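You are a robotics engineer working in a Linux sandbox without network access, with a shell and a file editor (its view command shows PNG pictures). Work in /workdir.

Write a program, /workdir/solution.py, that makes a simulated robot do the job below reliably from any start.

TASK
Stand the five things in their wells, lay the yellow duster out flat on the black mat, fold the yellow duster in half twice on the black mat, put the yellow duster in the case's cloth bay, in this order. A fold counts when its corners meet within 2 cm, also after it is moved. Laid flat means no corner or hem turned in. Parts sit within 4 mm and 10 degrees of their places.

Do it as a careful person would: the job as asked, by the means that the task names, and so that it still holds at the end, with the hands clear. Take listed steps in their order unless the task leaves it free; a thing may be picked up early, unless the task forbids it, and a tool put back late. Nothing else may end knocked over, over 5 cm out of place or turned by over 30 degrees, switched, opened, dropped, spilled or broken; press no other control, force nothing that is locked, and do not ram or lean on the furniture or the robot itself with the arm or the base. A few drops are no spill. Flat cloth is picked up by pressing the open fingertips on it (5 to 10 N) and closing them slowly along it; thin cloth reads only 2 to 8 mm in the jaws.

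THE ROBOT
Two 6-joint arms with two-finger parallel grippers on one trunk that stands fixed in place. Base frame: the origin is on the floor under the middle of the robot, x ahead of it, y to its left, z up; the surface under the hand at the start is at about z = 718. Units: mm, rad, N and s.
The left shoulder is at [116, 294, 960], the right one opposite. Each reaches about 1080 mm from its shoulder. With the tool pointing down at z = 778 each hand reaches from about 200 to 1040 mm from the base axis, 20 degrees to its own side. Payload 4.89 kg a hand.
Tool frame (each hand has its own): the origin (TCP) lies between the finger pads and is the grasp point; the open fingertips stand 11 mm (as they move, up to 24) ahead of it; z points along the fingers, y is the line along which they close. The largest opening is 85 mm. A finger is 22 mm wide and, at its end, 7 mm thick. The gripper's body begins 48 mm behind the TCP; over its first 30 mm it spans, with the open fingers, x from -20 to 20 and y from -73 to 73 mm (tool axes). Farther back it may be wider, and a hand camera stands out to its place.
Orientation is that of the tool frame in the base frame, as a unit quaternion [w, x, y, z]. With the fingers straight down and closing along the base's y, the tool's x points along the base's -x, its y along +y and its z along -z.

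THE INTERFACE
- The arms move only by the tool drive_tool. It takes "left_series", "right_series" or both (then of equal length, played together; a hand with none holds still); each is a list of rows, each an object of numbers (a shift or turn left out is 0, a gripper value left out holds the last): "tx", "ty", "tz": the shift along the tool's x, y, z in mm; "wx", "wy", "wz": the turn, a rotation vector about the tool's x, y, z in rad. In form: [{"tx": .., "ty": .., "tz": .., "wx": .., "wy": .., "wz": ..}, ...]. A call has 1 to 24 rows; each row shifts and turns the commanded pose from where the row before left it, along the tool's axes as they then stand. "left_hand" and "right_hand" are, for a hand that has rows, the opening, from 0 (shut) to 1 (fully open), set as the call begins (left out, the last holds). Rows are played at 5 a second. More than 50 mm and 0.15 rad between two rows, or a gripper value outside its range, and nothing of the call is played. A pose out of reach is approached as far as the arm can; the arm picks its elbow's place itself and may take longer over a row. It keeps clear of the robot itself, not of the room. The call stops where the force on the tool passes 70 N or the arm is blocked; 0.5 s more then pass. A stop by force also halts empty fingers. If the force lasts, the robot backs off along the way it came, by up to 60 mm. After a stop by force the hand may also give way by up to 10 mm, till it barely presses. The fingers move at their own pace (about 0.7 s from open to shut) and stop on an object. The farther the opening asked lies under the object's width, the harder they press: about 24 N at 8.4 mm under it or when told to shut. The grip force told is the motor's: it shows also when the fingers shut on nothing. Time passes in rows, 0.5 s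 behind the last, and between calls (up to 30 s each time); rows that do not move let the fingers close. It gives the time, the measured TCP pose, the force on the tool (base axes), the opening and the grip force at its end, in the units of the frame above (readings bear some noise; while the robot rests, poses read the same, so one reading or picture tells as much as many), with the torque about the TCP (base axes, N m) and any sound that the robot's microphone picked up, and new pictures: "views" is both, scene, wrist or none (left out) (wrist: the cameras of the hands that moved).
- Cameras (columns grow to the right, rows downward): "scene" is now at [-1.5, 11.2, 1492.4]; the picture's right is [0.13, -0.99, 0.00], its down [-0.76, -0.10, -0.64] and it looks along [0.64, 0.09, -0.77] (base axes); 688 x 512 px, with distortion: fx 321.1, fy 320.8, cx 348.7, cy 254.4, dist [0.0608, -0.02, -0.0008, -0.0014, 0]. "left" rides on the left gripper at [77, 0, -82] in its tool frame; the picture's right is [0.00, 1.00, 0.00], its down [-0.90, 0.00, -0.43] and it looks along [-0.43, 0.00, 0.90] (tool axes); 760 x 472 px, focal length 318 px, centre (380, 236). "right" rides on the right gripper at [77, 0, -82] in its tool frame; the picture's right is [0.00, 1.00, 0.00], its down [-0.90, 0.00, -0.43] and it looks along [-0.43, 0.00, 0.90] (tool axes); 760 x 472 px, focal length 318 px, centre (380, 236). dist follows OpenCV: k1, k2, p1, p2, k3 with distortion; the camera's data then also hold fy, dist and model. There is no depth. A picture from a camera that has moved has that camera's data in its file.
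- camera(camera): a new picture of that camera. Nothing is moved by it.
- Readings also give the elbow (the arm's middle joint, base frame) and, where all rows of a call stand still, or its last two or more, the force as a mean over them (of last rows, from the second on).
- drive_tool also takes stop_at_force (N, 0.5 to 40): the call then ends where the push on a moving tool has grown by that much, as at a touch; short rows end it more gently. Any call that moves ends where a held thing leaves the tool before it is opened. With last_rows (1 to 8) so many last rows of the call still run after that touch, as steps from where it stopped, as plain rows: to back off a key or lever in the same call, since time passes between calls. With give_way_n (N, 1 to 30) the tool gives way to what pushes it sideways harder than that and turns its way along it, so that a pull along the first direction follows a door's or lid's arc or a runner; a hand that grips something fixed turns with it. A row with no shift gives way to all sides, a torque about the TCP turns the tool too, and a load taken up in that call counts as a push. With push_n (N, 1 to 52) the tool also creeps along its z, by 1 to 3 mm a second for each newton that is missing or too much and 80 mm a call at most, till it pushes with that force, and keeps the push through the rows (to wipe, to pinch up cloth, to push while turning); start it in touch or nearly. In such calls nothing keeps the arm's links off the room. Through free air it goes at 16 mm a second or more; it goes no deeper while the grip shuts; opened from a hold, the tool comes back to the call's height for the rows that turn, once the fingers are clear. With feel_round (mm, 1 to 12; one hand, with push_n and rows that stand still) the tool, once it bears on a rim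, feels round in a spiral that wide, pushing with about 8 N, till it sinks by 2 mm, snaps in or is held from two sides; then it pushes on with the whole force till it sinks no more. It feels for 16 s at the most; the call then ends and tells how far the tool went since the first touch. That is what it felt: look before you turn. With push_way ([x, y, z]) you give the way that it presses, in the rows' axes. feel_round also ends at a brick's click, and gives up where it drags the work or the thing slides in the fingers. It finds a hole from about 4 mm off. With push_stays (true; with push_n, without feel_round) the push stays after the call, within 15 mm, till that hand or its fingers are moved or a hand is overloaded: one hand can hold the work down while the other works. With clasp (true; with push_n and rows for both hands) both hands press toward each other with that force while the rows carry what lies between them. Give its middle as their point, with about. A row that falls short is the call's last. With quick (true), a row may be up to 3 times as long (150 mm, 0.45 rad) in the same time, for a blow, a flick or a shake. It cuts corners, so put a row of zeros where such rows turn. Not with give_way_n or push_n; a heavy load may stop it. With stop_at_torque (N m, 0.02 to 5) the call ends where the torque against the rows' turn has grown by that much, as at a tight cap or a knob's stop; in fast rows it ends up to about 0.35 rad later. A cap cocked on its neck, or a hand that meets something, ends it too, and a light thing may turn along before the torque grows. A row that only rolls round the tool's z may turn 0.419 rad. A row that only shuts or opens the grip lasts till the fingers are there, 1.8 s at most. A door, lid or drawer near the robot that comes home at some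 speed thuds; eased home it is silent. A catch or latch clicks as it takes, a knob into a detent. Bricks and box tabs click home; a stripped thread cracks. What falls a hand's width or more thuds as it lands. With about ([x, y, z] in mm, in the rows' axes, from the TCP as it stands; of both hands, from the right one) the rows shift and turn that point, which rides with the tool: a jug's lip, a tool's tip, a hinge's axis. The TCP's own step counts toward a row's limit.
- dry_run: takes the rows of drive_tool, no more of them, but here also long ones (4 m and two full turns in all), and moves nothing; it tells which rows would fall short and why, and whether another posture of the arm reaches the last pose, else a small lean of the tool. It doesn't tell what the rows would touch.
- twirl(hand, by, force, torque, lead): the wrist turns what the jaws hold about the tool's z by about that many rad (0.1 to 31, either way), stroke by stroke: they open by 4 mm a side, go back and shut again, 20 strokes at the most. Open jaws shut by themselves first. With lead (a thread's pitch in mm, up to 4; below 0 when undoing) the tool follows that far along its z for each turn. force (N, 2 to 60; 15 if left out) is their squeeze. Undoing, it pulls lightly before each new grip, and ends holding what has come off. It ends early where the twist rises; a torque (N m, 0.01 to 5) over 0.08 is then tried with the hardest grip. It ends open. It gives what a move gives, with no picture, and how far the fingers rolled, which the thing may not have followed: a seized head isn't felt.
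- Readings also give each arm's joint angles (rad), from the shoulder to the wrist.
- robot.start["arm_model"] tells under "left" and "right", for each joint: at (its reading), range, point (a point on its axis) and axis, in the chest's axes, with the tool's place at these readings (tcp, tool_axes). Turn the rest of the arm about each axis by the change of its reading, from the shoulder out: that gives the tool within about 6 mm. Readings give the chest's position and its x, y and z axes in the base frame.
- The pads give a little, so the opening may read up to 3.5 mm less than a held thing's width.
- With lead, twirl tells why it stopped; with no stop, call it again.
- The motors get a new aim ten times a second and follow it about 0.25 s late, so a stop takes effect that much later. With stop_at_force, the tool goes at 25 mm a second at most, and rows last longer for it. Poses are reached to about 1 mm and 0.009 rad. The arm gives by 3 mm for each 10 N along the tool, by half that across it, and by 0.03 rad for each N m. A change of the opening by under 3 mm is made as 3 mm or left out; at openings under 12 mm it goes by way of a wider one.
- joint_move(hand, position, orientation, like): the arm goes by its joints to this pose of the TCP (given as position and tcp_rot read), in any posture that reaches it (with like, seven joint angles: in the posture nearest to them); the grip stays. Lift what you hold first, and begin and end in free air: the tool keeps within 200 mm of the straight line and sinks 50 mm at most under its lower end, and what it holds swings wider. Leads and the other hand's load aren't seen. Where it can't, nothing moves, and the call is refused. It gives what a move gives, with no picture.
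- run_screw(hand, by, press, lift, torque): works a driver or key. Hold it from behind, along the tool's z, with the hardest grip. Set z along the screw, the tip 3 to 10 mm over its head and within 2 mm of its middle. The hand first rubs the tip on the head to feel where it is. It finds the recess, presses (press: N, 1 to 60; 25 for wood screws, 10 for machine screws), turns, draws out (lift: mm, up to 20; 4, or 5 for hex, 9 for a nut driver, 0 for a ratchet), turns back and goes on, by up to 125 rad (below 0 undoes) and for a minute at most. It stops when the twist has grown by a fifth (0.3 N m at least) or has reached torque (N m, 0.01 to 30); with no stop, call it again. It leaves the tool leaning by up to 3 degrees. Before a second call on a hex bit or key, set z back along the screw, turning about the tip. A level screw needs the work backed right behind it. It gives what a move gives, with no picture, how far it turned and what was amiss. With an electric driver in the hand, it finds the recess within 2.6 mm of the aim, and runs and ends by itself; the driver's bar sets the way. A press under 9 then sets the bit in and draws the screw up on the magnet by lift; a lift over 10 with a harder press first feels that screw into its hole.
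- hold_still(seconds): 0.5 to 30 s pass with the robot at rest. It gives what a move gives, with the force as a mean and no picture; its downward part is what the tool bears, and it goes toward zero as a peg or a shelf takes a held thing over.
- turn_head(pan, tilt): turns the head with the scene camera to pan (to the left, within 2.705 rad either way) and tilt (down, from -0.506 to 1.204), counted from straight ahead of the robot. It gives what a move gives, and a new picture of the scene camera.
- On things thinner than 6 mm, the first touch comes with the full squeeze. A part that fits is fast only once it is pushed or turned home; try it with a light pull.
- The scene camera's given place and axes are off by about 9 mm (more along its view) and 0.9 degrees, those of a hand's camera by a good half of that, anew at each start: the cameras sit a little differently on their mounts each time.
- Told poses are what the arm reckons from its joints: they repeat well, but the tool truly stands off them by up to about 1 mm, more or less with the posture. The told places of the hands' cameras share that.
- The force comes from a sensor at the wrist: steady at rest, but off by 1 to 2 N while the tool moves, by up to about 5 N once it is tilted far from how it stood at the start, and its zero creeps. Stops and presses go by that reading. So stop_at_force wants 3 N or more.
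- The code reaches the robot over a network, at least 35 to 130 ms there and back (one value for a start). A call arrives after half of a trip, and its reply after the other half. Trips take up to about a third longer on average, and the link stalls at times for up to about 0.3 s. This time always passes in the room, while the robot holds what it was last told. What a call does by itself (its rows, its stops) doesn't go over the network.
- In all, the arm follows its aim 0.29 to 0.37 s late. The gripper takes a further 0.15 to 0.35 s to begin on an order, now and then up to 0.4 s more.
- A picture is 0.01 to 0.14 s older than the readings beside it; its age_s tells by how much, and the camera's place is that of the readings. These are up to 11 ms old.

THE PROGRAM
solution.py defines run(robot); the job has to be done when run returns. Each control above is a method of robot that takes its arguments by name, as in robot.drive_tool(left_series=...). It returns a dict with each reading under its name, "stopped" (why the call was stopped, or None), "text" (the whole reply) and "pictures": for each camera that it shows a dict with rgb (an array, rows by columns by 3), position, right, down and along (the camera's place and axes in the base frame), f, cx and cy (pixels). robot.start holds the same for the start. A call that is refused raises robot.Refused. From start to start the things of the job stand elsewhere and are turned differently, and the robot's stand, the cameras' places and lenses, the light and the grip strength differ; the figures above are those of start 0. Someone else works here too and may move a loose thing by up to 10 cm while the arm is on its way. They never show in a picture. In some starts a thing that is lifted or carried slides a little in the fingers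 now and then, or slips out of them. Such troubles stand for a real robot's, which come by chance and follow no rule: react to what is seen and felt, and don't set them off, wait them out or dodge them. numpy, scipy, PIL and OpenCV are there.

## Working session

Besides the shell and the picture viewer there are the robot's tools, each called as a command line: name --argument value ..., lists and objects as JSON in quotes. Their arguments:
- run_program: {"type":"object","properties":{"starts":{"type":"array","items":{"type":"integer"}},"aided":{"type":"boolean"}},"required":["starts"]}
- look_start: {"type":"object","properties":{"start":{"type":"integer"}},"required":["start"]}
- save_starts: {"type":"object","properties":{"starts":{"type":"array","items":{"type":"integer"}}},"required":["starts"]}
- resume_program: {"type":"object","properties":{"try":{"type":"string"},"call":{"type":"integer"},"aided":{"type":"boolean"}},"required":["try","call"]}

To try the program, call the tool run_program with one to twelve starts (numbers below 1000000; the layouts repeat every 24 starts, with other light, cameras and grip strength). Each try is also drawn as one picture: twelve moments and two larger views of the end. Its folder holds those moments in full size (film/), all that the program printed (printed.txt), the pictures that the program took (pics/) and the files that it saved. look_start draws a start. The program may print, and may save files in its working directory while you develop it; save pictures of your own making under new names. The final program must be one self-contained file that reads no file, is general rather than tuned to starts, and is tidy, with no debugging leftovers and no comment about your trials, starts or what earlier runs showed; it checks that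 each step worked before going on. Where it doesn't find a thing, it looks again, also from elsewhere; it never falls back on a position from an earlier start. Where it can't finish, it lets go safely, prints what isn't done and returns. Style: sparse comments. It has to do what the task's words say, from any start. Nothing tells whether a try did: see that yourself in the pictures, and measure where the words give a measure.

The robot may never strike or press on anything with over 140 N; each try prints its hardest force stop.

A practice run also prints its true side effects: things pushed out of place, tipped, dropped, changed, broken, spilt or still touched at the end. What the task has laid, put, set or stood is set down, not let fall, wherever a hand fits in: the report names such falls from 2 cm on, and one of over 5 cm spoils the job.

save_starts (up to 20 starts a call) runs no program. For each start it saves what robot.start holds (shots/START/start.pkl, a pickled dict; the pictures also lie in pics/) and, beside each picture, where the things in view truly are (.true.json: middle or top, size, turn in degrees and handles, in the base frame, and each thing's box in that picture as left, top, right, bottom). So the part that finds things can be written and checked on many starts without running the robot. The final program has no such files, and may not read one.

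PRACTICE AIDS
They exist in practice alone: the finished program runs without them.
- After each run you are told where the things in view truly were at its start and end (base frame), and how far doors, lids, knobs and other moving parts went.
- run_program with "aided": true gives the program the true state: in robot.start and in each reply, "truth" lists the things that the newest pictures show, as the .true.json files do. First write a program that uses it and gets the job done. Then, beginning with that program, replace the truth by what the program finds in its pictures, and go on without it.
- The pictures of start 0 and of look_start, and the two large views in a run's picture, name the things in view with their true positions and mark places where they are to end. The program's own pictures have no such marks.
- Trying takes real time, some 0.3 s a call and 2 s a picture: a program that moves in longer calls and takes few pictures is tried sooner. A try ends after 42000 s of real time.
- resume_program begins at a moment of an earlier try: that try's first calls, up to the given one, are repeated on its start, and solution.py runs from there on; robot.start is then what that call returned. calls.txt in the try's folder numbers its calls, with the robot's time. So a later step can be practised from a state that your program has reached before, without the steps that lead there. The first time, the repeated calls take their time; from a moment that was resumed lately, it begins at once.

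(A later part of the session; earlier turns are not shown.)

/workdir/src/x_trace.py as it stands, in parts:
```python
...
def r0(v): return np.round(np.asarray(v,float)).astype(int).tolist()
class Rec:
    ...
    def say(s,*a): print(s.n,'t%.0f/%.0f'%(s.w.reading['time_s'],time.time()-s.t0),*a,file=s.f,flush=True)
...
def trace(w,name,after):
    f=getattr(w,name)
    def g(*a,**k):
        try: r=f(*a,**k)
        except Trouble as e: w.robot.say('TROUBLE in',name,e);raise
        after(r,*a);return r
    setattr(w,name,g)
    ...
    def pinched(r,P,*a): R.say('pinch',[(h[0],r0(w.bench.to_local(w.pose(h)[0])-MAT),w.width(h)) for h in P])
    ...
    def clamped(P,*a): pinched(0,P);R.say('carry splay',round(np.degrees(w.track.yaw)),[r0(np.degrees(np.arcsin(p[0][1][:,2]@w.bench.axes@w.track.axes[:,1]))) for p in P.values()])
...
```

```bash
cd /workdir && cat src/x_trace.py && cat src/h_fold.py
```

```text
import pickle,time,traceback
NAMES={'cleaner':'gloss cleaner bottle','oil':'string oil bottle','tuner':'pocket tuner','tin':'fret paste tin','slide':'brass slide'}
def r1(v): return np.round(np.asarray(v,float),1).tolist()
def r0(v): return np.round(np.asarray(v,float)).astype(int).tolist()
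class Rec:
    def __init__(s,r): s.r=r;s.log=[];s.T={};s.bal=[];s.n=0;s.f=open('trace.txt','w');s.t0=time.time()
    def __getattr__(s,k): return getattr(s.r,k)
    def say(s,*a): print(s.n,'t%.0f/%.0f'%(s.w.reading['time_s'],time.time()-s.t0),*a,file=s.f,flush=True)
    def camera(s,**k):
        r=s.r.camera(**k);s.n+=1;s.log.append({**s.w.reading,**r,'n':s.n})
        for t in r.get('truth',[]): s.T[t['name']]=t
        return r
    def drive_tool(s,**k):
        r=s.r.drive_tool(**k);s.n+=1
        if r['stopped'] or 'feel_round' in k: s.say('   STOP',('feel ' if 'feel_round' in k else '')+(r['stopped'] or 'none')[11:70],r1(np.subtract(r['left_position'],s.w.reading['left_position'])),r['left_force'],r['right_force'])
        elif 'short' in r['text']: s.say('   SHORT',[l for l in r['text'].split('\n') if 'short' in l][0][:250])
        return r
    def save(s):
        w=s.w;pickle.dump(dict(log=s.log,mount=w.mount,bench=(w.bench.origin,w.bench.yaw),white=w.white,hand=w.hand,start={k:v for k,v in s.r.start.items()}),open('log2.pkl','wb'))
def trace(w,name,after):
    f=getattr(w,name)
    def g(*a,**k):
        try: r=f(*a,**k)
        except Trouble as e: w.robot.say('TROUBLE in',name,e);raise
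        after(r,*a);return r
    setattr(w,name,g)
def trace_pack(w):
    R=w.robot
    def err(t): return r1((t.middle-R.T[NAMES[t.name]]['centre'])@w.bench.axes) if NAMES[t.name] in R.T else ''
    trace(w,'well_in',lambda r,*a:R.say('well',r1(w.bench.to_local(r.middle)[:2]-WELLS[r.name][:2]),r1(np.degrees(w.case.yaw-w.bench.yaw))))
    trace(w,'find',lambda r,v,n,*a:R.say('found',n,round(r[0],2),*(r0(w.bench.to_local(r[1].middle)),'tilt',r0(np.degrees(np.arccos(min(1,r[1].axes[2,2])))),'err',err(r[1]),r[1].sunk) if r[1] else ()))
    trace(w,'pick',lambda r,n,pose,o,wd:R.say('picked',n,'lean',r0(np.degrees(np.arccos(-pose[1][2,2]))),'open',o,w.width(w.hand),'held',r1(r.middle),r1(np.degrees(r.axes[:2,2]))))
    trace(w,'in_hand',lambda r,*a:R.say('in_hand',r1(r[0].middle),r1(np.degrees(r[0].axes[:2,2])),'err',err(r[0].moved(*r[1].tool)),R.T.get(NAMES[r[0].name],{}).get('tilt')))
    trace(w,'lower',lambda r,pose,*a:R.say('lowered',r,r1((w.pose(w.hand)[0]-pose[0])@w.bench.axes),w.force(w.hand)))
def mis(C):
    D=length(C[:,None]-C);return r1([min(max(D[0,1],D[2,3]),max(D[0,3],D[1,2])),D.max()])
def trace_cloth(w):
    R=w.robot;R.k=0;w.chosen=None
    def seen(S,*a):
        d=R.T.get('yellow duster');R.k+=1
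        for r in R.log: r.setdefault('k',R.k)
        R.say('cloth',R.k,S.folds(),'area %.3f stray %.1f'%(S.share,S.square()[1]),r0(length(S.square()[0]-np.roll(S.square()[0],1,0))),d and (r0(w.bench.to_local(d['own_corners'])-MAT),d['lies_open'],r0(d['top_z']-w.bench.origin[2]),mis(np.array(d['own_corners']))))
    for r in R.log: r['k']=0
    trace(w,'see_cloth',seen)
    def pinched(r,P,*a): R.say('pinch',[(h[0],r0(w.bench.to_local(w.pose(h)[0])-MAT),w.width(h)) for h in P])
    jw=w.jaws
    def jaws(o,rows=1,**k):
        r=jw(o,rows,**k)
        if rows==5 and 'push_n' in k: pinched(0,o)
        return r
    w.jaws=jaws
    def clamped(P,*a): pinched(0,P);R.say('carry splay',round(np.degrees(w.track.yaw)),[r0(np.degrees(np.arcsin(p[0][1][:,2]@w.bench.axes@w.track.axes[:,1]))) for p in P.values()])
    trace(w,'clamp',clamped)
    trace(w,'far_end_shift',lambda r:R.say('carry aimed',r1(r@w.bench.axes@w.track.axes[:,0]),'yellow duster' in R.T and r0(w.track.to_local(w.bench.to_local(R.T['yellow duster']['own_corners'])))))
    for n in('send',): trace(w,n,lambda *a:0)
    trace(w,'shake_out',lambda r,*a:R.say('draw',round(np.degrees(bearing(w.gathered))),1));trace(w,'pat',lambda r,S:r and R.say('fold pat%d'%len(S.curls())));[trace(w,n,lambda r,S,*a,n=n:R.say('fold',n,*a)) for n in('fold','fold_again','stow')]
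    trace(w,'carry',lambda r,P,*a:R.say('carry',[(h[0],r0(w.bench.to_local(w.pose(h)[0])-MAT),r0(max(np.degrees(np.arccos(min(1,-q[2,2]))) for p,q in P[h]))) for h in P]))
def boot(robot,run):
    D=pickle.load(open('/workdir/runs/%s/log2.pkl'%run,'rb'))
    robot.start.setdefault('arm_model',D['start']['arm_model'])
    R=Rec(robot);w=R.w=Folder(R);w.mount=D['mount'];w.bench=w.case=Frame(*D['bench']);w.white=D['white'];w.hand=D['hand'];w.idle=HANDS[w.hand=='left']
    return R,w
def tc(w): return w.bench.to_local(w.robot.T['yellow duster']['own_corners'])*[1,1,0]
def closeups(w):
    def more(S,*a):
        if S.share<.56 and S.square()[1]<12 and (S.folds() or not on_mat(S.middle)):
            w.robot.k+=.5;[w.look_from(w.hand,S.middle,230 if S.share<.4 else 300,np.pi/2+yaw,0.15) for yaw in(-2,0,2)]
            for r in w.robot.log: r.setdefault('k',w.robot.k)
            w.robot.k=int(w.robot.k)
    trace(w,'see_cloth',more)


# ---------------------------------------------------------------- handling the duster

PINCH_LEVEL = 26.0
# To lay hanging cloth down, the hands go along rows of: way still to go, height, lean where the reach calls for it.
# Drawn in over the table's edge, its tips can't be tucked under; elsewhere they have to meet the mat at a slant.
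OVER_EDGE = [(415, 370, 0.9), (395, 280, 0.75), (315, 160, 0.45), (195, 85, 0.15), (0, 48, 0)]
AT_A_SLANT = [(415, 370, 0.9), (390, 335, 0.8), (250, 280, 0.6), (110, 115, 0.3), (50, 70, 0.1), (-25, 48, 0)]
# Ways to draw the duster out and what each is worth: bearing, and 1 if the held hem leads or -1 if it is turned over.
DRAWS = {(90, 1): 1.0, (180, 1): 1.0, (-90, 1): 0.85, (90, -1): 0.7, (180, -1): 0.7, (-90, -1): 0.6}
# Way beyond a corner and height of the shut fingertips as they pat it down.
PAT = [(-45, 60), (-45, 13), (-45, 13), (-18, 11), (-8, 3), (-8, 2), (-8, 2), (-8, 2), (-8, 60)]
# Several layers are clamped where they hang this far over one of the table's edges.
OVERHANG, EDGES = 30, [Frame([TABLE[1], MAT[1], 0], 0.0), Frame([MAT[0], TABLE[2], 0], -np.pi / 2)]
# Rows of x from that edge, height, lean and opening for the fingertip that goes under them: to clamp them, to turn
# the halved duster's end over onto its far end, and to hoist the folded one. TOW, along the case, lays it in the bay.
CLAMP = [(40, 30, 0.45, 76), (37, -25, 0.6, 76), (7, -45, 0.85, 76), (7, 4, 0.85, 76), (7, 4, 0.85, 50),
         (7, 4, 0.85, 25), (7, 4, 0.85, 0)]
FAR_END = -221
TURN_OVER = [(12, 70, 0.5, 0), (12, 130, 0.25, 0), (-48, 128, 0, 0), (FAR_END + 110, 95, -0.3, 0),
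             (FAR_END + 52, 55, -0.3, 0), (FAR_END + 30, 26, -0.3, 0)]
HOIST = [(12, 70, 0.5, 0), (-3, 130, 0.25, 0), (-40, 175, 0, 0)]
TOW = [(170, 165, 0, 0), (100, 150, 0, 0), (40, 105, 0, 0), (-15, 70, -0.1, 0), (-50, 44, -0.2, 0)]


class Folder(Packer):
    """track is where the duster was last clamped; gathered points to the hem that the last pinch has shortened."""
    track, gathered = EDGES[0], np.zeros(3)

    def send(self, goals, grip=None):
        """Takes the hands to their poses, or to rest if they have none, in the order that works."""
        goals = {hand: goals.get(hand) or self.rest(hand) for hand in HANDS}
        for hands in ([self.hand, self.idle], [self.idle, self.hand], [self.hand, self.idle]):
            with contextlib.suppress(Trouble):
                if not any(self.travel(hand, *goals[hand], grip=grip) for hand in hands):
                    return
            for hand in hands:
                with contextlib.suppress(Trouble):
                    self.park(hand)
        raise Trouble("there is no free way for the hands")

    def floor(self, point):
        """Height over the table of what lies under a point of the bench frame."""
        return -self.clearance(self.bench.to_room([at_height(point, 0)]))[0]

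    def see_cloth(self, target):
        try:
            self.park(self.idle)
        except Trouble:
            self.send({})
        views = [view for yaw in (2.0, 0, -2.0)
                 for view in self.look_from(self.hand, target, 470 if on_mat(target) else 380, np.pi / 2 + yaw, 0.05)]
        return Spread(views, self.bench, self.white, 3 + np.clip(self.floor(target), 0, BAY_FLOOR))

    def find_cloth(self, first=MAT):
        for target in (first, self.bench.to_local(self.case.origin), MAT, MAT + [0, 200, 0], np.array([0, -170, 0])):
            with contextlib.suppress(Trouble):
                spread = self.see_cloth(target)
                return spread if length(spread.middle - target) < 160 else self.see_cloth(spread.middle)
        raise Trouble("the duster is not to be seen")

    def hand_paths(self, hand, side, splays, rows):
        """Poses and joints with which a hand can follow one end of a line, with its camera outward or inward."""
        chain = self.chain[hand]
        for roll in (side > 0, side < 0):
            path = []
            for x, y, height, angle, span, lean in rows:
                splay = np.interp(height, (45, 100), splays)
                p = self.bench.to_room([x, y, height] + heading(angle) * (span / 2 + 18 * splay) * side)
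                rot = turn(UP * (self.bench.yaw + angle)) @ turn([lean, 0, 0]) @ turn([0, splay * side, 0])
                rot = rot @ facing(np.pi * roll)
                q = chain.solve(p, rot, margin=0.05)
                if q is None or q[2] < 0.25 or p[0] < 210 or path and np.abs(q - path[-1][2]).max() > 1:
                    break
                path.append((p, rot, q))
            else:
                yield path

    def paths(self, stations):
        """Ways for the hands to carry a line through stations: its middle (x, y), height, bearing, span and lean.

        A line with no span takes one hand. Two hands lean apart as far as their wrists need.
        """
        rows, obstacles = [stations[0]], self.obstacles()
        for first, last in zip(stations, stations[1:]):
            count = int(length(np.subtract(last, first) * [1, 1, 1, 150, 1, 150]) / 30) + 1
            rows += list(np.linspace(first, last, count + 1)[1:])
        rows.append(rows[-1] + [0, 0, 60, 0, 0, 0])
        teams = [(HANDS, splays) for splays in ((0, 0), (0.1, 0.1), (0.1, 0.2), (0.1, 0.3), (0.1, 0.42), (0.2, 0.42))]
        for team, splays in teams if rows[0][4] else [([self.hand], (0, 0)), ([self.idle], (0, 0))]:
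            for sides in ((-1, 1), (1, -1)):
                for paths in itertools.product(*(self.hand_paths(*end, splays, rows) for end in zip(team, sides))):
                    moments = ([self.balls(hand, *state, hand_balls(50)) for hand, state in zip(team, states)]
                               for states in zip(*paths))
                    if all((len(arms) < 2 or gap_between(*arms) > 38) and obstacles.gap(np.vstack(arms)) > 0
                           for arms in moments):
                        yield {hand: [state[:2] for state in path[:-1]] for hand, path in zip(team, paths)}

    def edge_path(self, track, rows, in_case=()):
        """The least splay, and the poses, with which the hand clamps the cloth on a track and follows the rows."""
        chain, obstacles, rest = self.chain[self.hand], self.obstacles(), self.rest(self.idle)
        idle = self.balls(self.idle, *rest, self.chain[self.idle].solve(*rest), hand_balls(85))
        trunk = Obstacles([block(Frame([0, 0, 0], 0.0), box) for box in TRUNK])
        for splay, edge, roll in itertools.product((0, 0.2, -0.2, 0.4, -0.4, 0.6, -0.6), EDGES, (0, np.pi)):
            legs = [(self.bench.beyond(track), CLAMP + rows), (self.case.beyond(Frame([0, 0, 0], edge.yaw)), in_case)]
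            path, last = [], None
            for frame, (x, height, lean, opening) in ((frame, row) for frame, leg in legs for row in leg):
                axes = frame.axes @ turn([0, lean, 0])
                rot = axes @ turn([splay, 0, 0]) @ facing(np.pi / 2 + roll)
                p = frame.to_room([x, 0, height]) - rot[:, 2] * tip_reach(opening) - axes[:, 0] * opening / 2
                q = chain.solve(p, rot)
                if q is None or q[2] < 0.3 or path and np.abs(q - last).max() > 3:
                    break
                arm = self.balls(self.hand, p, rot, q, hand_balls(opening))
                if obstacles.gap(arm) < -1 or gap_between(arm, idle) < 35 or trunk.gap(arm[arm[:, 3] < 50]) < 25:
                    break
                path, last = path + [(p, rot)], q
            else:
                return abs(splay), path
        return np.inf, None

    def press(self, paths, opening):
        """Presses the open fingertips on the cloth where the paths begin."""
        poses = {hand: path[0] for hand, path in paths.items()}
        self.send({hand: (p + UP * 70, rot) for hand, (p, rot) in poses.items()}, opening)
        self.follow({hand: [(p + UP * rise, rot) for rise in (12, 5, 0, 0, 0, 0)] for hand, (p, rot) in poses.items()},
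                    step=20)
        self.jaws(dict.fromkeys(poses, opening), rows=3, push_n=6)

    def let_go(self, hands, opening=44):
        self.jaws(dict.fromkeys(hands, opening), rows=4)
        self.follow({hand: [compose(self.pose(hand), (UP * -60, np.eye(3)))] for hand in hands}, step=25)

    def carry(self, paths, step):
        """Takes what the hands hold to the end of the paths, or else back to where it was."""
        done = 1
        for _ in range(3):
            if not self.follow({hand: path[done:] for hand, path in paths.items()}, step=step):
                return
            done += np.argmin(sum(length([p for p, _ in path[done:]] - self.pose(h)[0]) for h, path in paths.items()))
        self.follow({hand: path[done:0:-1] for hand, path in paths.items()}, step=20)

    def shift(self, paths, opening, thickest, step):
        """Pinches the cloth and carries it along the paths. Returns the hands whose pinch was empty or too thick."""
        self.press(paths, opening)
        self.jaws(dict.fromkeys(paths, 0), rows=5, push_n=6)
        poor = [hand for hand in paths if not 0.6 < self.width(hand) < thickest]
        if not poor:
            self.carry(paths, step)
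        self.let_go(list(paths))
        return poor

    def slide_out(self, spread, lead, track):
        """Presses on the folded duster and slides it till the end that faces lead hangs over the table's edge.

        track is a frame on that edge, in the bench frame. Returns the one on which the duster then truly lies.
        """
        size = None
        for _ in range(4):
            corners = spread.square()[0]
            middles = (corners + np.roll(corners, 1, axis=0)) / 2
            far, near = max(zip(middles, np.roll(middles, 2, axis=0)),
                            key=lambda line: unit(line[1] - line[0]) @ heading(lead))
            size, angle, lead = size or length(near - far), bearing(near - far), track.yaw
            middle, goal = far + heading(angle) * size / 2, track.to_room([OVERHANG - size / 2, 0, 0])
            askew = wrap(angle - lead)
            if np.all(np.abs((goal - middle) @ track.axes + UP * askew) < [4, 10, 0.06]):
                return Frame(far - heading(angle) * track.to_local(far)[0], angle)
            pivot = MAT if abs(askew) > 0.4 else middle
            legs = [(middle, askew), (pivot, askew), (pivot, 0), (goal + unit(goal - pivot) * 1.5, 0)]
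            paths = next((paths for yaw in (lead + np.pi / 2, lead) for paths in self.paths(
                [(*p[:2], PINCH_LEVEL - 2, yaw + turned, 0, 0) for p, turned in legs])), None)
            if not paths:
                break
            self.press(paths, 60)
            self.follow({hand: [(at_height(p, self.pose(hand)[0][2]), rot) for p, rot in path]
                         for hand, path in paths.items()}, step=16, swing=0.11, push_n=6)
            self.let_go(list(paths), 60)
            spread = self.find_cloth(goal)
        raise Trouble("the duster won't slide to the table's edge")

    def choose_track(self, middle, lead, *course):
        """The handiest place on the table's edges from which the hand can follow the course."""
        efforts = {}
        for edge, y in itertools.product(EDGES, np.arange(-105, 106, 21)):
            track = edge.beyond(Frame([0, y, 0], 0.0))
            splay = sum(self.edge_path(track.beyond(Frame([0, 15 * k, 0], 0.05 * k)), *course)[0] for k in (-1, 0, 1))
            efforts[track] = abs(track.to_local(middle)[1]) + 80 * splay + 130 * abs(wrap(edge.yaw - lead, np.pi))
        if min(efforts.values()) == np.inf:
            raise Trouble("the table's edges are out of reach")
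        return min(efforts, key=efforts.get)

    def clamp(self, spread, lead, *course):
        """Clamps all layers at the end of the duster that faces lead. Returns the hand's path along the course."""
        def stopped(i):
            return self.follow({self.hand: [path[i]] * 2}, step=12, grip={self.hand: CLAMP[i][3]})

        self.track = self.slide_out(spread, lead, self.choose_track(spread.middle, lead, *course))
        path = self.edge_path(self.track, *course)[1]
        if not path:
            raise Trouble("the duster's end is out of reach")
        self.send({self.hand: path[0]}, CLAMP[0][3])
        done = next((i for i in range(1, len(CLAMP)) if stopped(i)), len(CLAMP)) - 1
        if CLAMP[done][3] == 0 and self.width(self.hand) > 0.6:
            return path[done:]
        for i in range(done, -1, -1):
            stopped(i)
        raise Trouble("the duster's end was missed")

    def far_end_shift(self):
        """How far the end that lies on the mat has been drawn beyond its planned place."""
        planned = self.bench.beyond(self.track).beyond(Frame([FAR_END, 0, 0], 0.0))
        xs = np.arange(-50, 90)
        self.jaws({self.hand: 0})
        depth = cloth_depth(self.look(self.hand), planned.grid(xs, np.arange(-100, 100), 3), self.white, 0.15)[40:-40]
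        hem = xs[np.nonzero((depth[:, :-1] < 0) & (depth[:, 1:] > 0))[1]] + 0.5
        return planned.axes[:, 0] * (np.median(hem) if len(hem) > 40 else 0)

    def sweeps(self, spread, first, last, degrees, flip):
        """Paths that lift the duster by two holds on a hem, or by one, and draw it out over the mat."""
        a, b = (spread.ring[hold.index] + np.cross(UP, hold.along) * 8 for hold in (first, last))
        span, toward = length(b - a), np.radians(degrees)
        angle = bearing(b - a if span else first.along)
        end = angle + wrap(toward + flip * np.pi / 2 - angle)
        aside = (SIDE / 2 - MARGIN - span / 2) * (int(last.before_corner) - int(first.after_corner)) / 2 * (span > 0)
        drop = np.hypot(SIDE - 15, SIDE - MARGIN - span)
        level = PINCH_LEVEL + max(min(self.floor(a), self.floor(b)), 0)
        course = OVER_EDGE if degrees > 0 else AT_A_SLANT
        for leaning, short in ((0, 0), (flip, 0), (flip, -25), (0, 25), (0, 60)):
            beyond = (drop - 300) * 0.65 * (degrees > 0) - short
            places = [MAT + heading(end) * aside + heading(toward) * (130 + beyond - way) for way, _, _ in course]
            stations = [(*(a + b)[:2] / 2, height, angle, span, 0) for height in (level, level + 70)]
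            stations += [(*(spread.middle + MAT)[:2] / 2, drop + 40, angle, span, 0.3 * leaning),
                         (*places[0][:2], drop + 60, end, span, course[0][2] * leaning)]
            stations += [(*p[:2], height, end, span, lean * leaning) for p, (_, height, lean) in zip(places, course)][1:]
            yield from self.paths(stations)

    def shake_out(self, spread, shunned, draws):
        """Lifts and draws out the duster in the most promising way.

        Places where a pinch was poor are added to shunned; a draw that leaves it only nearly flat loses in worth.
        """
        def promise(choice):
            gaps = [length(spread.ring[hold.index] - place) for hold in choice[1:] for place in shunned]
            return choice[0] * (0.1 if min(gaps, default=99) < 25 else 1)

        tried, best = [], (0, None, None)
        for choice in sorted(spread.choices(), key=promise, reverse=True):
            _, first, last = choice
            if promise(choice) > best[0] and all(abs(first.index - i) + abs(last.index - k) > 20 for i, k in tried):
                tried.append((first.index, last.index))
                for draw, worth in sorted(draws.items(), key=lambda item: -item[1]):
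                    swing = wrap(np.radians(draw[0] + 90 * draw[1]) - bearing(first.along))
                    worth *= promise(choice) * (1 - abs(swing) / 15)
                    paths = worth > best[0] and next(self.sweeps(spread, first, last, *draw), None)
                    best = (worth, draw, paths) if paths else best
        _, draw, paths = best
        if not paths:
            raise Trouble("the duster is out of reach")
        thickest = 2.65 if len(shunned) < 2 and spread.share < 0.7 else 30
        before, places = list(shunned), {hand: self.bench.to_local(paths[hand][0][0]) * [1, 1, 0] for hand in paths}
        shunned += places.values()
        poor = self.shift(paths, 50, thickest, 45)
        shunned[:] = poor and before + [places[hand] for hand in poor]
        self.gathered = heading(np.radians(draw[0]))
        if spread.share > 0.85:
            draws[draw] *= 0.75
            draws.update({key: worth / max(draws.values()) for key, worth in draws.items()})

    def pat(self, spread):
        """Pushes corners of the open duster that stand up outward and down. Tells whether there were any."""
        curls = spread.curls()
        for corner in curls:
            outward = unit(corner - spread.middle)
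            paths = next(self.paths([(*(corner + outward * way)[:2], tip_reach(0) + height,
                                      bearing(outward) + np.pi / 2, 0, 0) for way, height in PAT]), None)
            if paths:
                with contextlib.suppress(Trouble):
                    self.send({hand: path[0] for hand, path in paths.items()}, 0)
                    self.carry(paths, 8)
        return bool(curls)

    def fold(self, spread):
        """Lifts the flat duster by its middle line and lays it down doubled."""
        corners = spread.square()[0]
        middles = (corners + np.roll(corners, 1, axis=0)) / 2 + 2 * self.gathered
        lines = sorted([middles[::2], middles[1::2]], key=lambda line: abs(line[1] - line[0])[1])
        for over_edge, toward, way, aside, (a, b) in itertools.product(
                (True, False), (np.pi / 2, np.pi), (90, 55, 20), (0, 35, -35), lines):
            track = Frame(MAT + turn(UP * toward) @ [way, aside, 0], toward)
            edge = -inside(track.grid(-np.arange(900), [0]), TABLE).sum()
            course = [(edge - 50, 205), (edge - 45, 120), (edge + 40, 95)] if over_edge else [
                (edge + 30, 205), (edge + 35, 170), (edge + 150, 130)]
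            course += [(-60, 62), (0, 42)]
            angle, span = bearing(b - a), length(b - a) - 40
            for swing in sorted((wrap(toward + side * np.pi / 2 - angle) for side in (-1, 1)), key=abs):
                stations = [(*(a + b)[:2] / 2, height, angle, span, 0) for height in (PINCH_LEVEL, course[0][1])]
                stations += [(*track.to_room([x, 0, height]), angle + swing, span, 0) for x, height in course]
                for paths in self.paths(stations):
                    return self.shift(paths, 44, 6, 22)
        raise Trouble("the duster is out of reach")

    def fold_again(self, spread):
        """Takes the halved duster by one end and turns that over onto the other."""
        long_side = max(np.diff(spread.square()[0], axis=0), key=length)
        path = self.clamp(spread, bearing(long_side * (long_side @ [1, -1, 0])), TURN_OVER)
        self.carry({self.hand: path[:4]}, 20)
        # A deeper hold draws the far end along and also lengthens the held end, so its shift counts twice.
        shift = 2 * self.far_end_shift()
        self.carry({self.hand: [(p + shift, rot) for p, rot in path[3:]]}, 20)
        self.let_go([self.hand])

    def stow(self, spread):
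        """Lifts the folded duster by its last fold and draws it into the bay."""
        self.carry({self.hand: self.clamp(spread, self.track.yaw, HOIST, TOW)}, 18)
        self.let_go([self.hand])

    def fold_and_stow(self):
        """Goes on from what each look shows, and begins anew from the flat duster where a step has gone wrong."""
        made, shunned, draws, target = -1, [], dict(DRAWS), MAT
        for _ in range(18):
            spread = self.find_cloth(target)
            if self.pat(spread):
                spread = self.find_cloth()
            folds, target = spread.folds(), MAT
            if folds == made == 2 and inside(self.case.to_local(self.bench.to_room(spread.ring)), BAY).all():
                return
            made = folds if folds is not None and folds <= made + 1 and on_mat(spread.ring).all() else -1
            try:
                if made < 0:
                    self.shake_out(spread, shunned, draws)
                elif made < 2:
                    draws = dict(DRAWS)
                    (self.fold_again if made else self.fold)(spread)
                else:
                    self.stow(spread)
                    target = self.bench.to_local(self.case.to_room([30, 0, 0]))
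            except Trouble as trouble:
                print(f"Looking again: {trouble}.")
        raise Trouble("the duster won't lie flat" if made < 0 else "the duster won't stay folded")
```

```bash
cd /workdir && cat src/e_cloth.py && cat dev/b.sh dev/ct.sh
```

```text
# ---------------------------------------------------------------- the duster's outline

SIDE = 315.0
# A pinch leaves a crease, which would curl a corner if it were any nearer to it.
MARGIN = 30


def fit_line(points):
    """Middle, direction from first to last, and largest miss of a line through points."""
    middle = points.mean(axis=0)
    along = np.linalg.svd(points - middle, full_matrices=False)[2][0]
    along = along * np.sign(along @ (points[-1] - points[0]))
    return middle, along, length(np.cross(points - middle, along)).max()


def crossing(a, u, b, v):
    return a + u * np.cross(b - a, v)[2] / max(np.cross(u, v)[2], 0.05)


def cloth_depth(view, points, white, least):
    """How far points of a millimetre grid lie inside the duster's shape in a picture; NaN where it shows nothing."""
    colours = view.sample(view.smooth, points) * (white.mean() / white)
    blobs, _ = ndimage.label(ndimage.binary_opening(yellowness(colours) > least, np.ones((3, 3))))
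    core = (np.bincount(blobs.ravel()) > 6000)[blobs] & (blobs > 0)
    strength = colours[..., :2].min(axis=-1) - colours[..., 2]
    mask = core & (strength > ndimage.maximum_filter(strength, 9) / 2)
    mask = ndimage.binary_fill_holes(mask | ndimage.binary_erosion(core, iterations=3))
    depth = np.where(mask, ndimage.distance_transform_edt(mask) - 0.5, 0.5 - ndimage.distance_transform_edt(~mask))
    return np.where(ndimage.binary_erosion(view.sample(view.clear, points) > 0.5, iterations=7), depth, np.nan)


Hold = collections.namedtuple("Hold", "index along clean after_corner before_corner")


class Spread:
    """The duster as it lies: its outline in the bench frame, anticlockwise with a point each millimetre.

    Pictures from several sides agree on the outline only where it lies low; raised tells how far they differ.
    relief is a map of how fast the shading changes, which it does at every fold.
    """

    def __init__(self, views, bench, white, level=3.0):
        self.low = np.array([-200, TABLE[2] + 6])
        points = bench.grid(np.arange(self.low[0], TABLE[1] - 6), np.arange(self.low[1], 330), level)
        least = np.where(inside(bench.to_local(points), BOARD, 10), 0.28, 0.15)
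        for view in views:
            settle_on_mat(view, bench)
        depths = np.reshape([cloth_depth(view, points, white, least) for view in views], (-1, *least.shape))
        mask = np.nansum(depths.clip(-30, 10), axis=0) > 0
        if mask.sum() < 6000:
            raise Trouble("the duster is not to be seen")
        shades = [ndimage.gaussian_gradient_magnitude(np.log(view.sample(view.smooth[..., 1], points) + 10), 2.0)
                  for view in views]
        self.relief = 100 * np.sum(shades, axis=0, where=depths > 8) / np.sum(depths > 8, axis=0).clip(1)
        contour = max(cv2.findContours(np.uint8(mask), cv2.RETR_EXTERNAL, cv2.CHAIN_APPROX_NONE)[0], key=len)
        ring = ndimage.gaussian_filter1d(contour[::-1, 0].astype(float), 1.0, axis=0, mode="wrap")
        way = np.cumsum(length(ring - np.roll(ring, 1, axis=0)))
        ring = np.column_stack([np.interp(np.arange(way[-1]), way, c, period=way[-1]) for c in ring.T])
        on_ring = depths[:, ring[:, 1].round().astype(int), ring[:, 0].round().astype(int)]
        seen = (np.isfinite(on_ring).sum(axis=0) > 1) & inside(ring + self.low, TABLE, -9)
        self.raised = np.where(seen, np.fmax.reduce(on_ring) - np.fmin.reduce(on_ring), 10)
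        self.ring = np.pad(ring + self.low, ((0, 0), (0, 1)))
        filled = np.argwhere(cv2.fillPoly(np.zeros(mask.shape, np.uint8), [contour], 1))
        self.share = len(filled) / SIDE ** 2
        self.middle = np.append(filled.mean(axis=0)[::-1] + self.low, 0)

    def stretch(self, first, count, way=1):
        return self.ring[(first + way * np.arange(count)) % len(self.ring)]

    def corners(self):
        """Outline points that stand out, each with how much it looks like one of the cloth's own corners."""
        ahead, behind = (np.roll(self.ring, k, axis=0) - self.ring for k in (-12, 12))
        bend = np.arctan2(np.cross(-behind, ahead)[:, 2], np.sum(-behind * ahead, axis=1))
        found = {}
        for i in np.flatnonzero((bend > 0.6) & (bend == ndimage.maximum_filter1d(bend, 25, mode="wrap"))):
            (a, u, miss_a), (b, v, miss_b) = (fit_line(self.stretch(i + 5 * way, 22, way)) for way in (1, -1))
            tip = crossing(a, u, b, v)
            found[i] = (ramp(abs(u @ v), 0.5, 0.22) * ramp(length(self.ring - tip).min(), 5, 2.5)
                        * ramp(max(miss_a, miss_b), 2.0, 0.9) * ramp(np.roll(self.raised, 20 - i)[:41].mean(), 7, 3))
        return found

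    def features(self, i):
        middle, along, miss = fit_line(self.stretch(i - 12, 25))
        patch = Frame(middle, bearing(along)).grid(np.arange(-14, 15, 2), np.arange(10, 41, 2))[..., :2] - self.low
        return along, miss, np.roll(self.raised, 10 - i)[:21].mean(), ndimage.map_coordinates(
            self.relief, patch.T[::-1], order=0).mean()

    def holds(self):
        """Places to pinch the outline; clean tells how much each looks like a single layer at a hem."""
        size, corners = len(self.ring), self.corners()
        own = np.array(list(corners.values())) > 0.5
        for i in range(0, size, 4):
            offsets = wrap(np.array(list(corners)) - i, size)
            if np.all(np.abs(offsets) >= MARGIN):
                along, miss, raised, relief = self.features(i)
                clean = ramp(miss, 3.5, 1.2) * ramp(raised, 6, 1.5) * ramp(relief, 2.2, 0.45)
                yield Hold(i, along, clean, *(np.any(np.abs(offsets[own] - side * MARGIN) < 4) for side in (-1, 1)))

    def choices(self):
        """Pairs of holds on one hem, and single holds paired with themselves, each with its promise."""
        for first, last in itertools.product(list(self.holds()), repeat=2):
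            count = (last.index - first.index) % len(self.ring)
            worth = 50 * first.after_corner + 50 * last.before_corner
            if count == 0:
                yield (30 + worth / 2) * first.clean + length(self.ring[first.index] - self.middle) / 20, first, last
            elif 96 <= count <= SIDE - 2 * MARGIN + 8 and first.clean * last.clean > 0.1:
                points = self.stretch(first.index, count)
                chord = unit(points[-1] - points[0])
                bow = length(np.cross(points - points[0], chord)).max() / count
                raised = np.mean(np.roll(self.raised, -first.index)[:count] > 4)
                straight = ramp(min(chord @ first.along, chord @ last.along), 0.85, 0.97) * ramp(bow, 0.12, 0.03)
                yield (count + worth) * first.clean * last.clean * straight * (1 - raised / 2), first, last

    def square(self):
        """Corners of the four straight sides that fit the outline best, and how far the outline strays from them."""
        box = np.pad(cv2.boxPoints(cv2.minAreaRect(np.float32(self.ring[:, :2]))), ((0, 0), (0, 1))).astype(float)
        ends = np.sort([length(self.ring - corner).argmin() for corner in box])
        counts = (np.roll(ends, -1) - ends) % len(self.ring)
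        if counts.min() < 60:
            return box, np.inf
        lines = [fit_line(self.stretch(i + 8, count - 16)) for i, count in zip(ends, counts)]
        corners = np.array([crossing(*lines[k][:2], lines[k - 1][0], -lines[k - 1][1]) for k in range(4)])
        return corners, max([miss for _, _, miss in lines] + [length(self.ring - corner).min() for corner in corners])

    def curls(self):
        """Where those corners of the open duster belong that stand up."""
        corners, stray = self.square()
        if stray > 24 or self.share < 0.93:
            return []
        gaps = length(self.ring - corners[:, None])
        raised = np.array([self.raised[gap < gap.min() + 12].mean() for gap in gaps])
        return list(corners[(raised > 4.2) & (raised + gaps.min(axis=1) / 2 > 7)])

    def folds(self):
        """How many times the duster is neatly halved: 0 if it lies flat, None if it is in disorder."""
        corners, stray = self.square()
        sides = np.sort(length(corners - np.roll(corners, 1, axis=0)))
        if stray < 9 and self.share > 0.965:
            return 0
        if stray < 11 and np.abs(sides - [160, 160, 318, 318]).max() < 10:
            return 1
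        if stray < 11 and np.abs(sides - 161).max() < 10:
            return 2
        return None
#!/bin/bash
cd /workdir; cat src/[a-w]_*.py > solution.py; [ $# -gt 0 ] && cat src/x_trace.py >> solution.py; for x in "$@"; do cat src/x_$x.py >> solution.py; done; python -m py_compile solution.py
#!/bin/bash
cd /workdir; for d in runs/$1; do echo; echo -n "${d#runs/}: "; python - $d <<'PY'
import sys,re,ast
on=False;last=''
for l in open(sys.argv[1]+'/trace.txt'):
    p=l.split(None,2)[2].strip();o=''
    if p.startswith('cloth'):
        on=True;m=re.match(r'cloth (\d+) (\S+) area (\S+) stray (\S+) (\[.*?\]) (.*)',p);T=ast.literal_eval(m[6]) or (0,0,0,(0,0));a=float(m[3])
        neat=m[2]!='None' or a>.93 or float(m[4])<14 or prev=='fold' if 'prev' in dir() else False
        o=' #%s:%d'%(m[1],a*100)+(('F%s s%.0f'%(m[2][0],float(m[4]))+(' z%s'%max(c[2] for c in T[0]) if a>.8 else ' M%.0f'%T[3][a<.33])) if neat else '')
    elif p.startswith('pinch'): o=' <'+','.join(str(x[2]) for x in ast.literal_eval(p[6:]))+'>'
    elif p.startswith('draw'): o={'90':'N','180':'W','-90':'S','0':'E'}[p.split()[1]];o=o.lower() if p.split()[2]=='-1' else o
    elif p.startswith('fold'): o=p.split()[1].upper().replace('FOLD_','')
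    elif p.startswith('carry aimed'): o=' aim'+p[12:].split(' [[')[0].replace(' ','')
    elif p.startswith('end'): o=' end '+l.split()[1]
    elif on and not p.startswith('carry'):
        if 'TROUBLE in send' in p and 'send' in last: break
        last+=p;o=' {%s %s}'%(l.split()[0],p[:70])
    prev=p.split()[0];print(o,end='')
PY
done
```

```bash
cd /workdir && python - <<'E'
s=open('src/x_trace.py').read()
a=s.index("    def clamped(P,*a)");b=s.index("    trace(w,'clamp'")
s=s[:a]+"    def clamped(P,*a): pinched(0,[w.hand]);R.say('carry splay',round(np.degrees(w.track.yaw)),r0(np.degrees(np.arcsin(P[0][1][:,2]@w.bench.axes@w.track.axes[:,1]))))\n"+s[b:]
open('src/x_trace.py','w').write(s)
E
cat src/x_all.py; cat src/i_run.py; dev/b.sh h e; sed -i 's/< \[4, 10, 0.06\]/< [400, 100, 1]/' solution.py; echo "073_start3006 [('fold_again',),('stow',)]" > dev/which; python dev/mock.py 073_start3006 276 2>&1 | tail -20
```

```text
_run,_Folder=run,Folder
def run(robot):
    global Folder
    R=Rec(robot);w=R.w=_Folder(R);trace_pack(w);Folder=lambda r:w
    fs=w.fold_and_stow
    def f(): trace_cloth(w);closeups(w);fs()
    w.fold_and_stow=f
    try: _run(R)
    except Exception: print(traceback.format_exc()[-400:])
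    R.say('end');R.save()


# ---------------------------------------------------------------- the job

def stand_clear(worker):
    """Sets down whatever the hands still hold, and takes them away from the work."""
    for hand in HANDS:
        with contextlib.suppress(Trouble, worker.robot.Refused):
            if worker.reading[hand + "_grip_force"] > 8:
                worker.move(hand, at_height(worker.pose(hand)[0], worker.bench.origin[2] + 40), stop_at_force=6)
                worker.let_go([hand], worker.width(hand) + 20)
    for hand in HANDS:
        with contextlib.suppress(Trouble, worker.robot.Refused):
            worker.park(hand)


def run(robot):
    worker = Folder(robot)
    steps = {"stand the five things in their wells": lambda: worker.pack(worker.survey()),
             "flatten, fold and stow the duster": worker.fold_and_stow}
    try:
        for name in list(steps):
            steps[name]()
            del steps[name]
        print("Done: the five things stand in their wells and the duster lies folded in its bay.")
    except (Trouble, robot.Refused) as trouble:
        print(f"Stopped: {trouble}. Not done: {'; '.join(steps)}.")
    if worker.case:
        stand_clear(worker)
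073_start3006 [('fold_again',),('stow',)]
END [[205, -82, 3], [209, -80, 2], [527, -78, 1], [520, -79, 2]] [7.3, 321.7]
END [[205, -82, 3], [209, -80, 2], [527, -78, 1], [520, -79, 2]] [7.3, 321.7]
pinch [('l',[247,32,20],4.4)]
carry splay 0 0
carry clamp [[-160,-50,3],[-157,-48,2],[162,-46,1],[154,-47,2]]
carry aimed 0.0 [[-383,-78,3],[-380,-76,2],[-62,-77,1],[-69,-78,2]]
fold fold_again
pinch [('l',[247,32,20],4.4)]
carry splay 0 0
carry clamp [[-160,-50,3],[-157,-48,2],[162,-46,1],[154,-47,2]]
fold stow
```

```bash
cd /workdir && dev/b.sh all && wc solution.py
```

```text
  2005  13040 108172 solution.py
```

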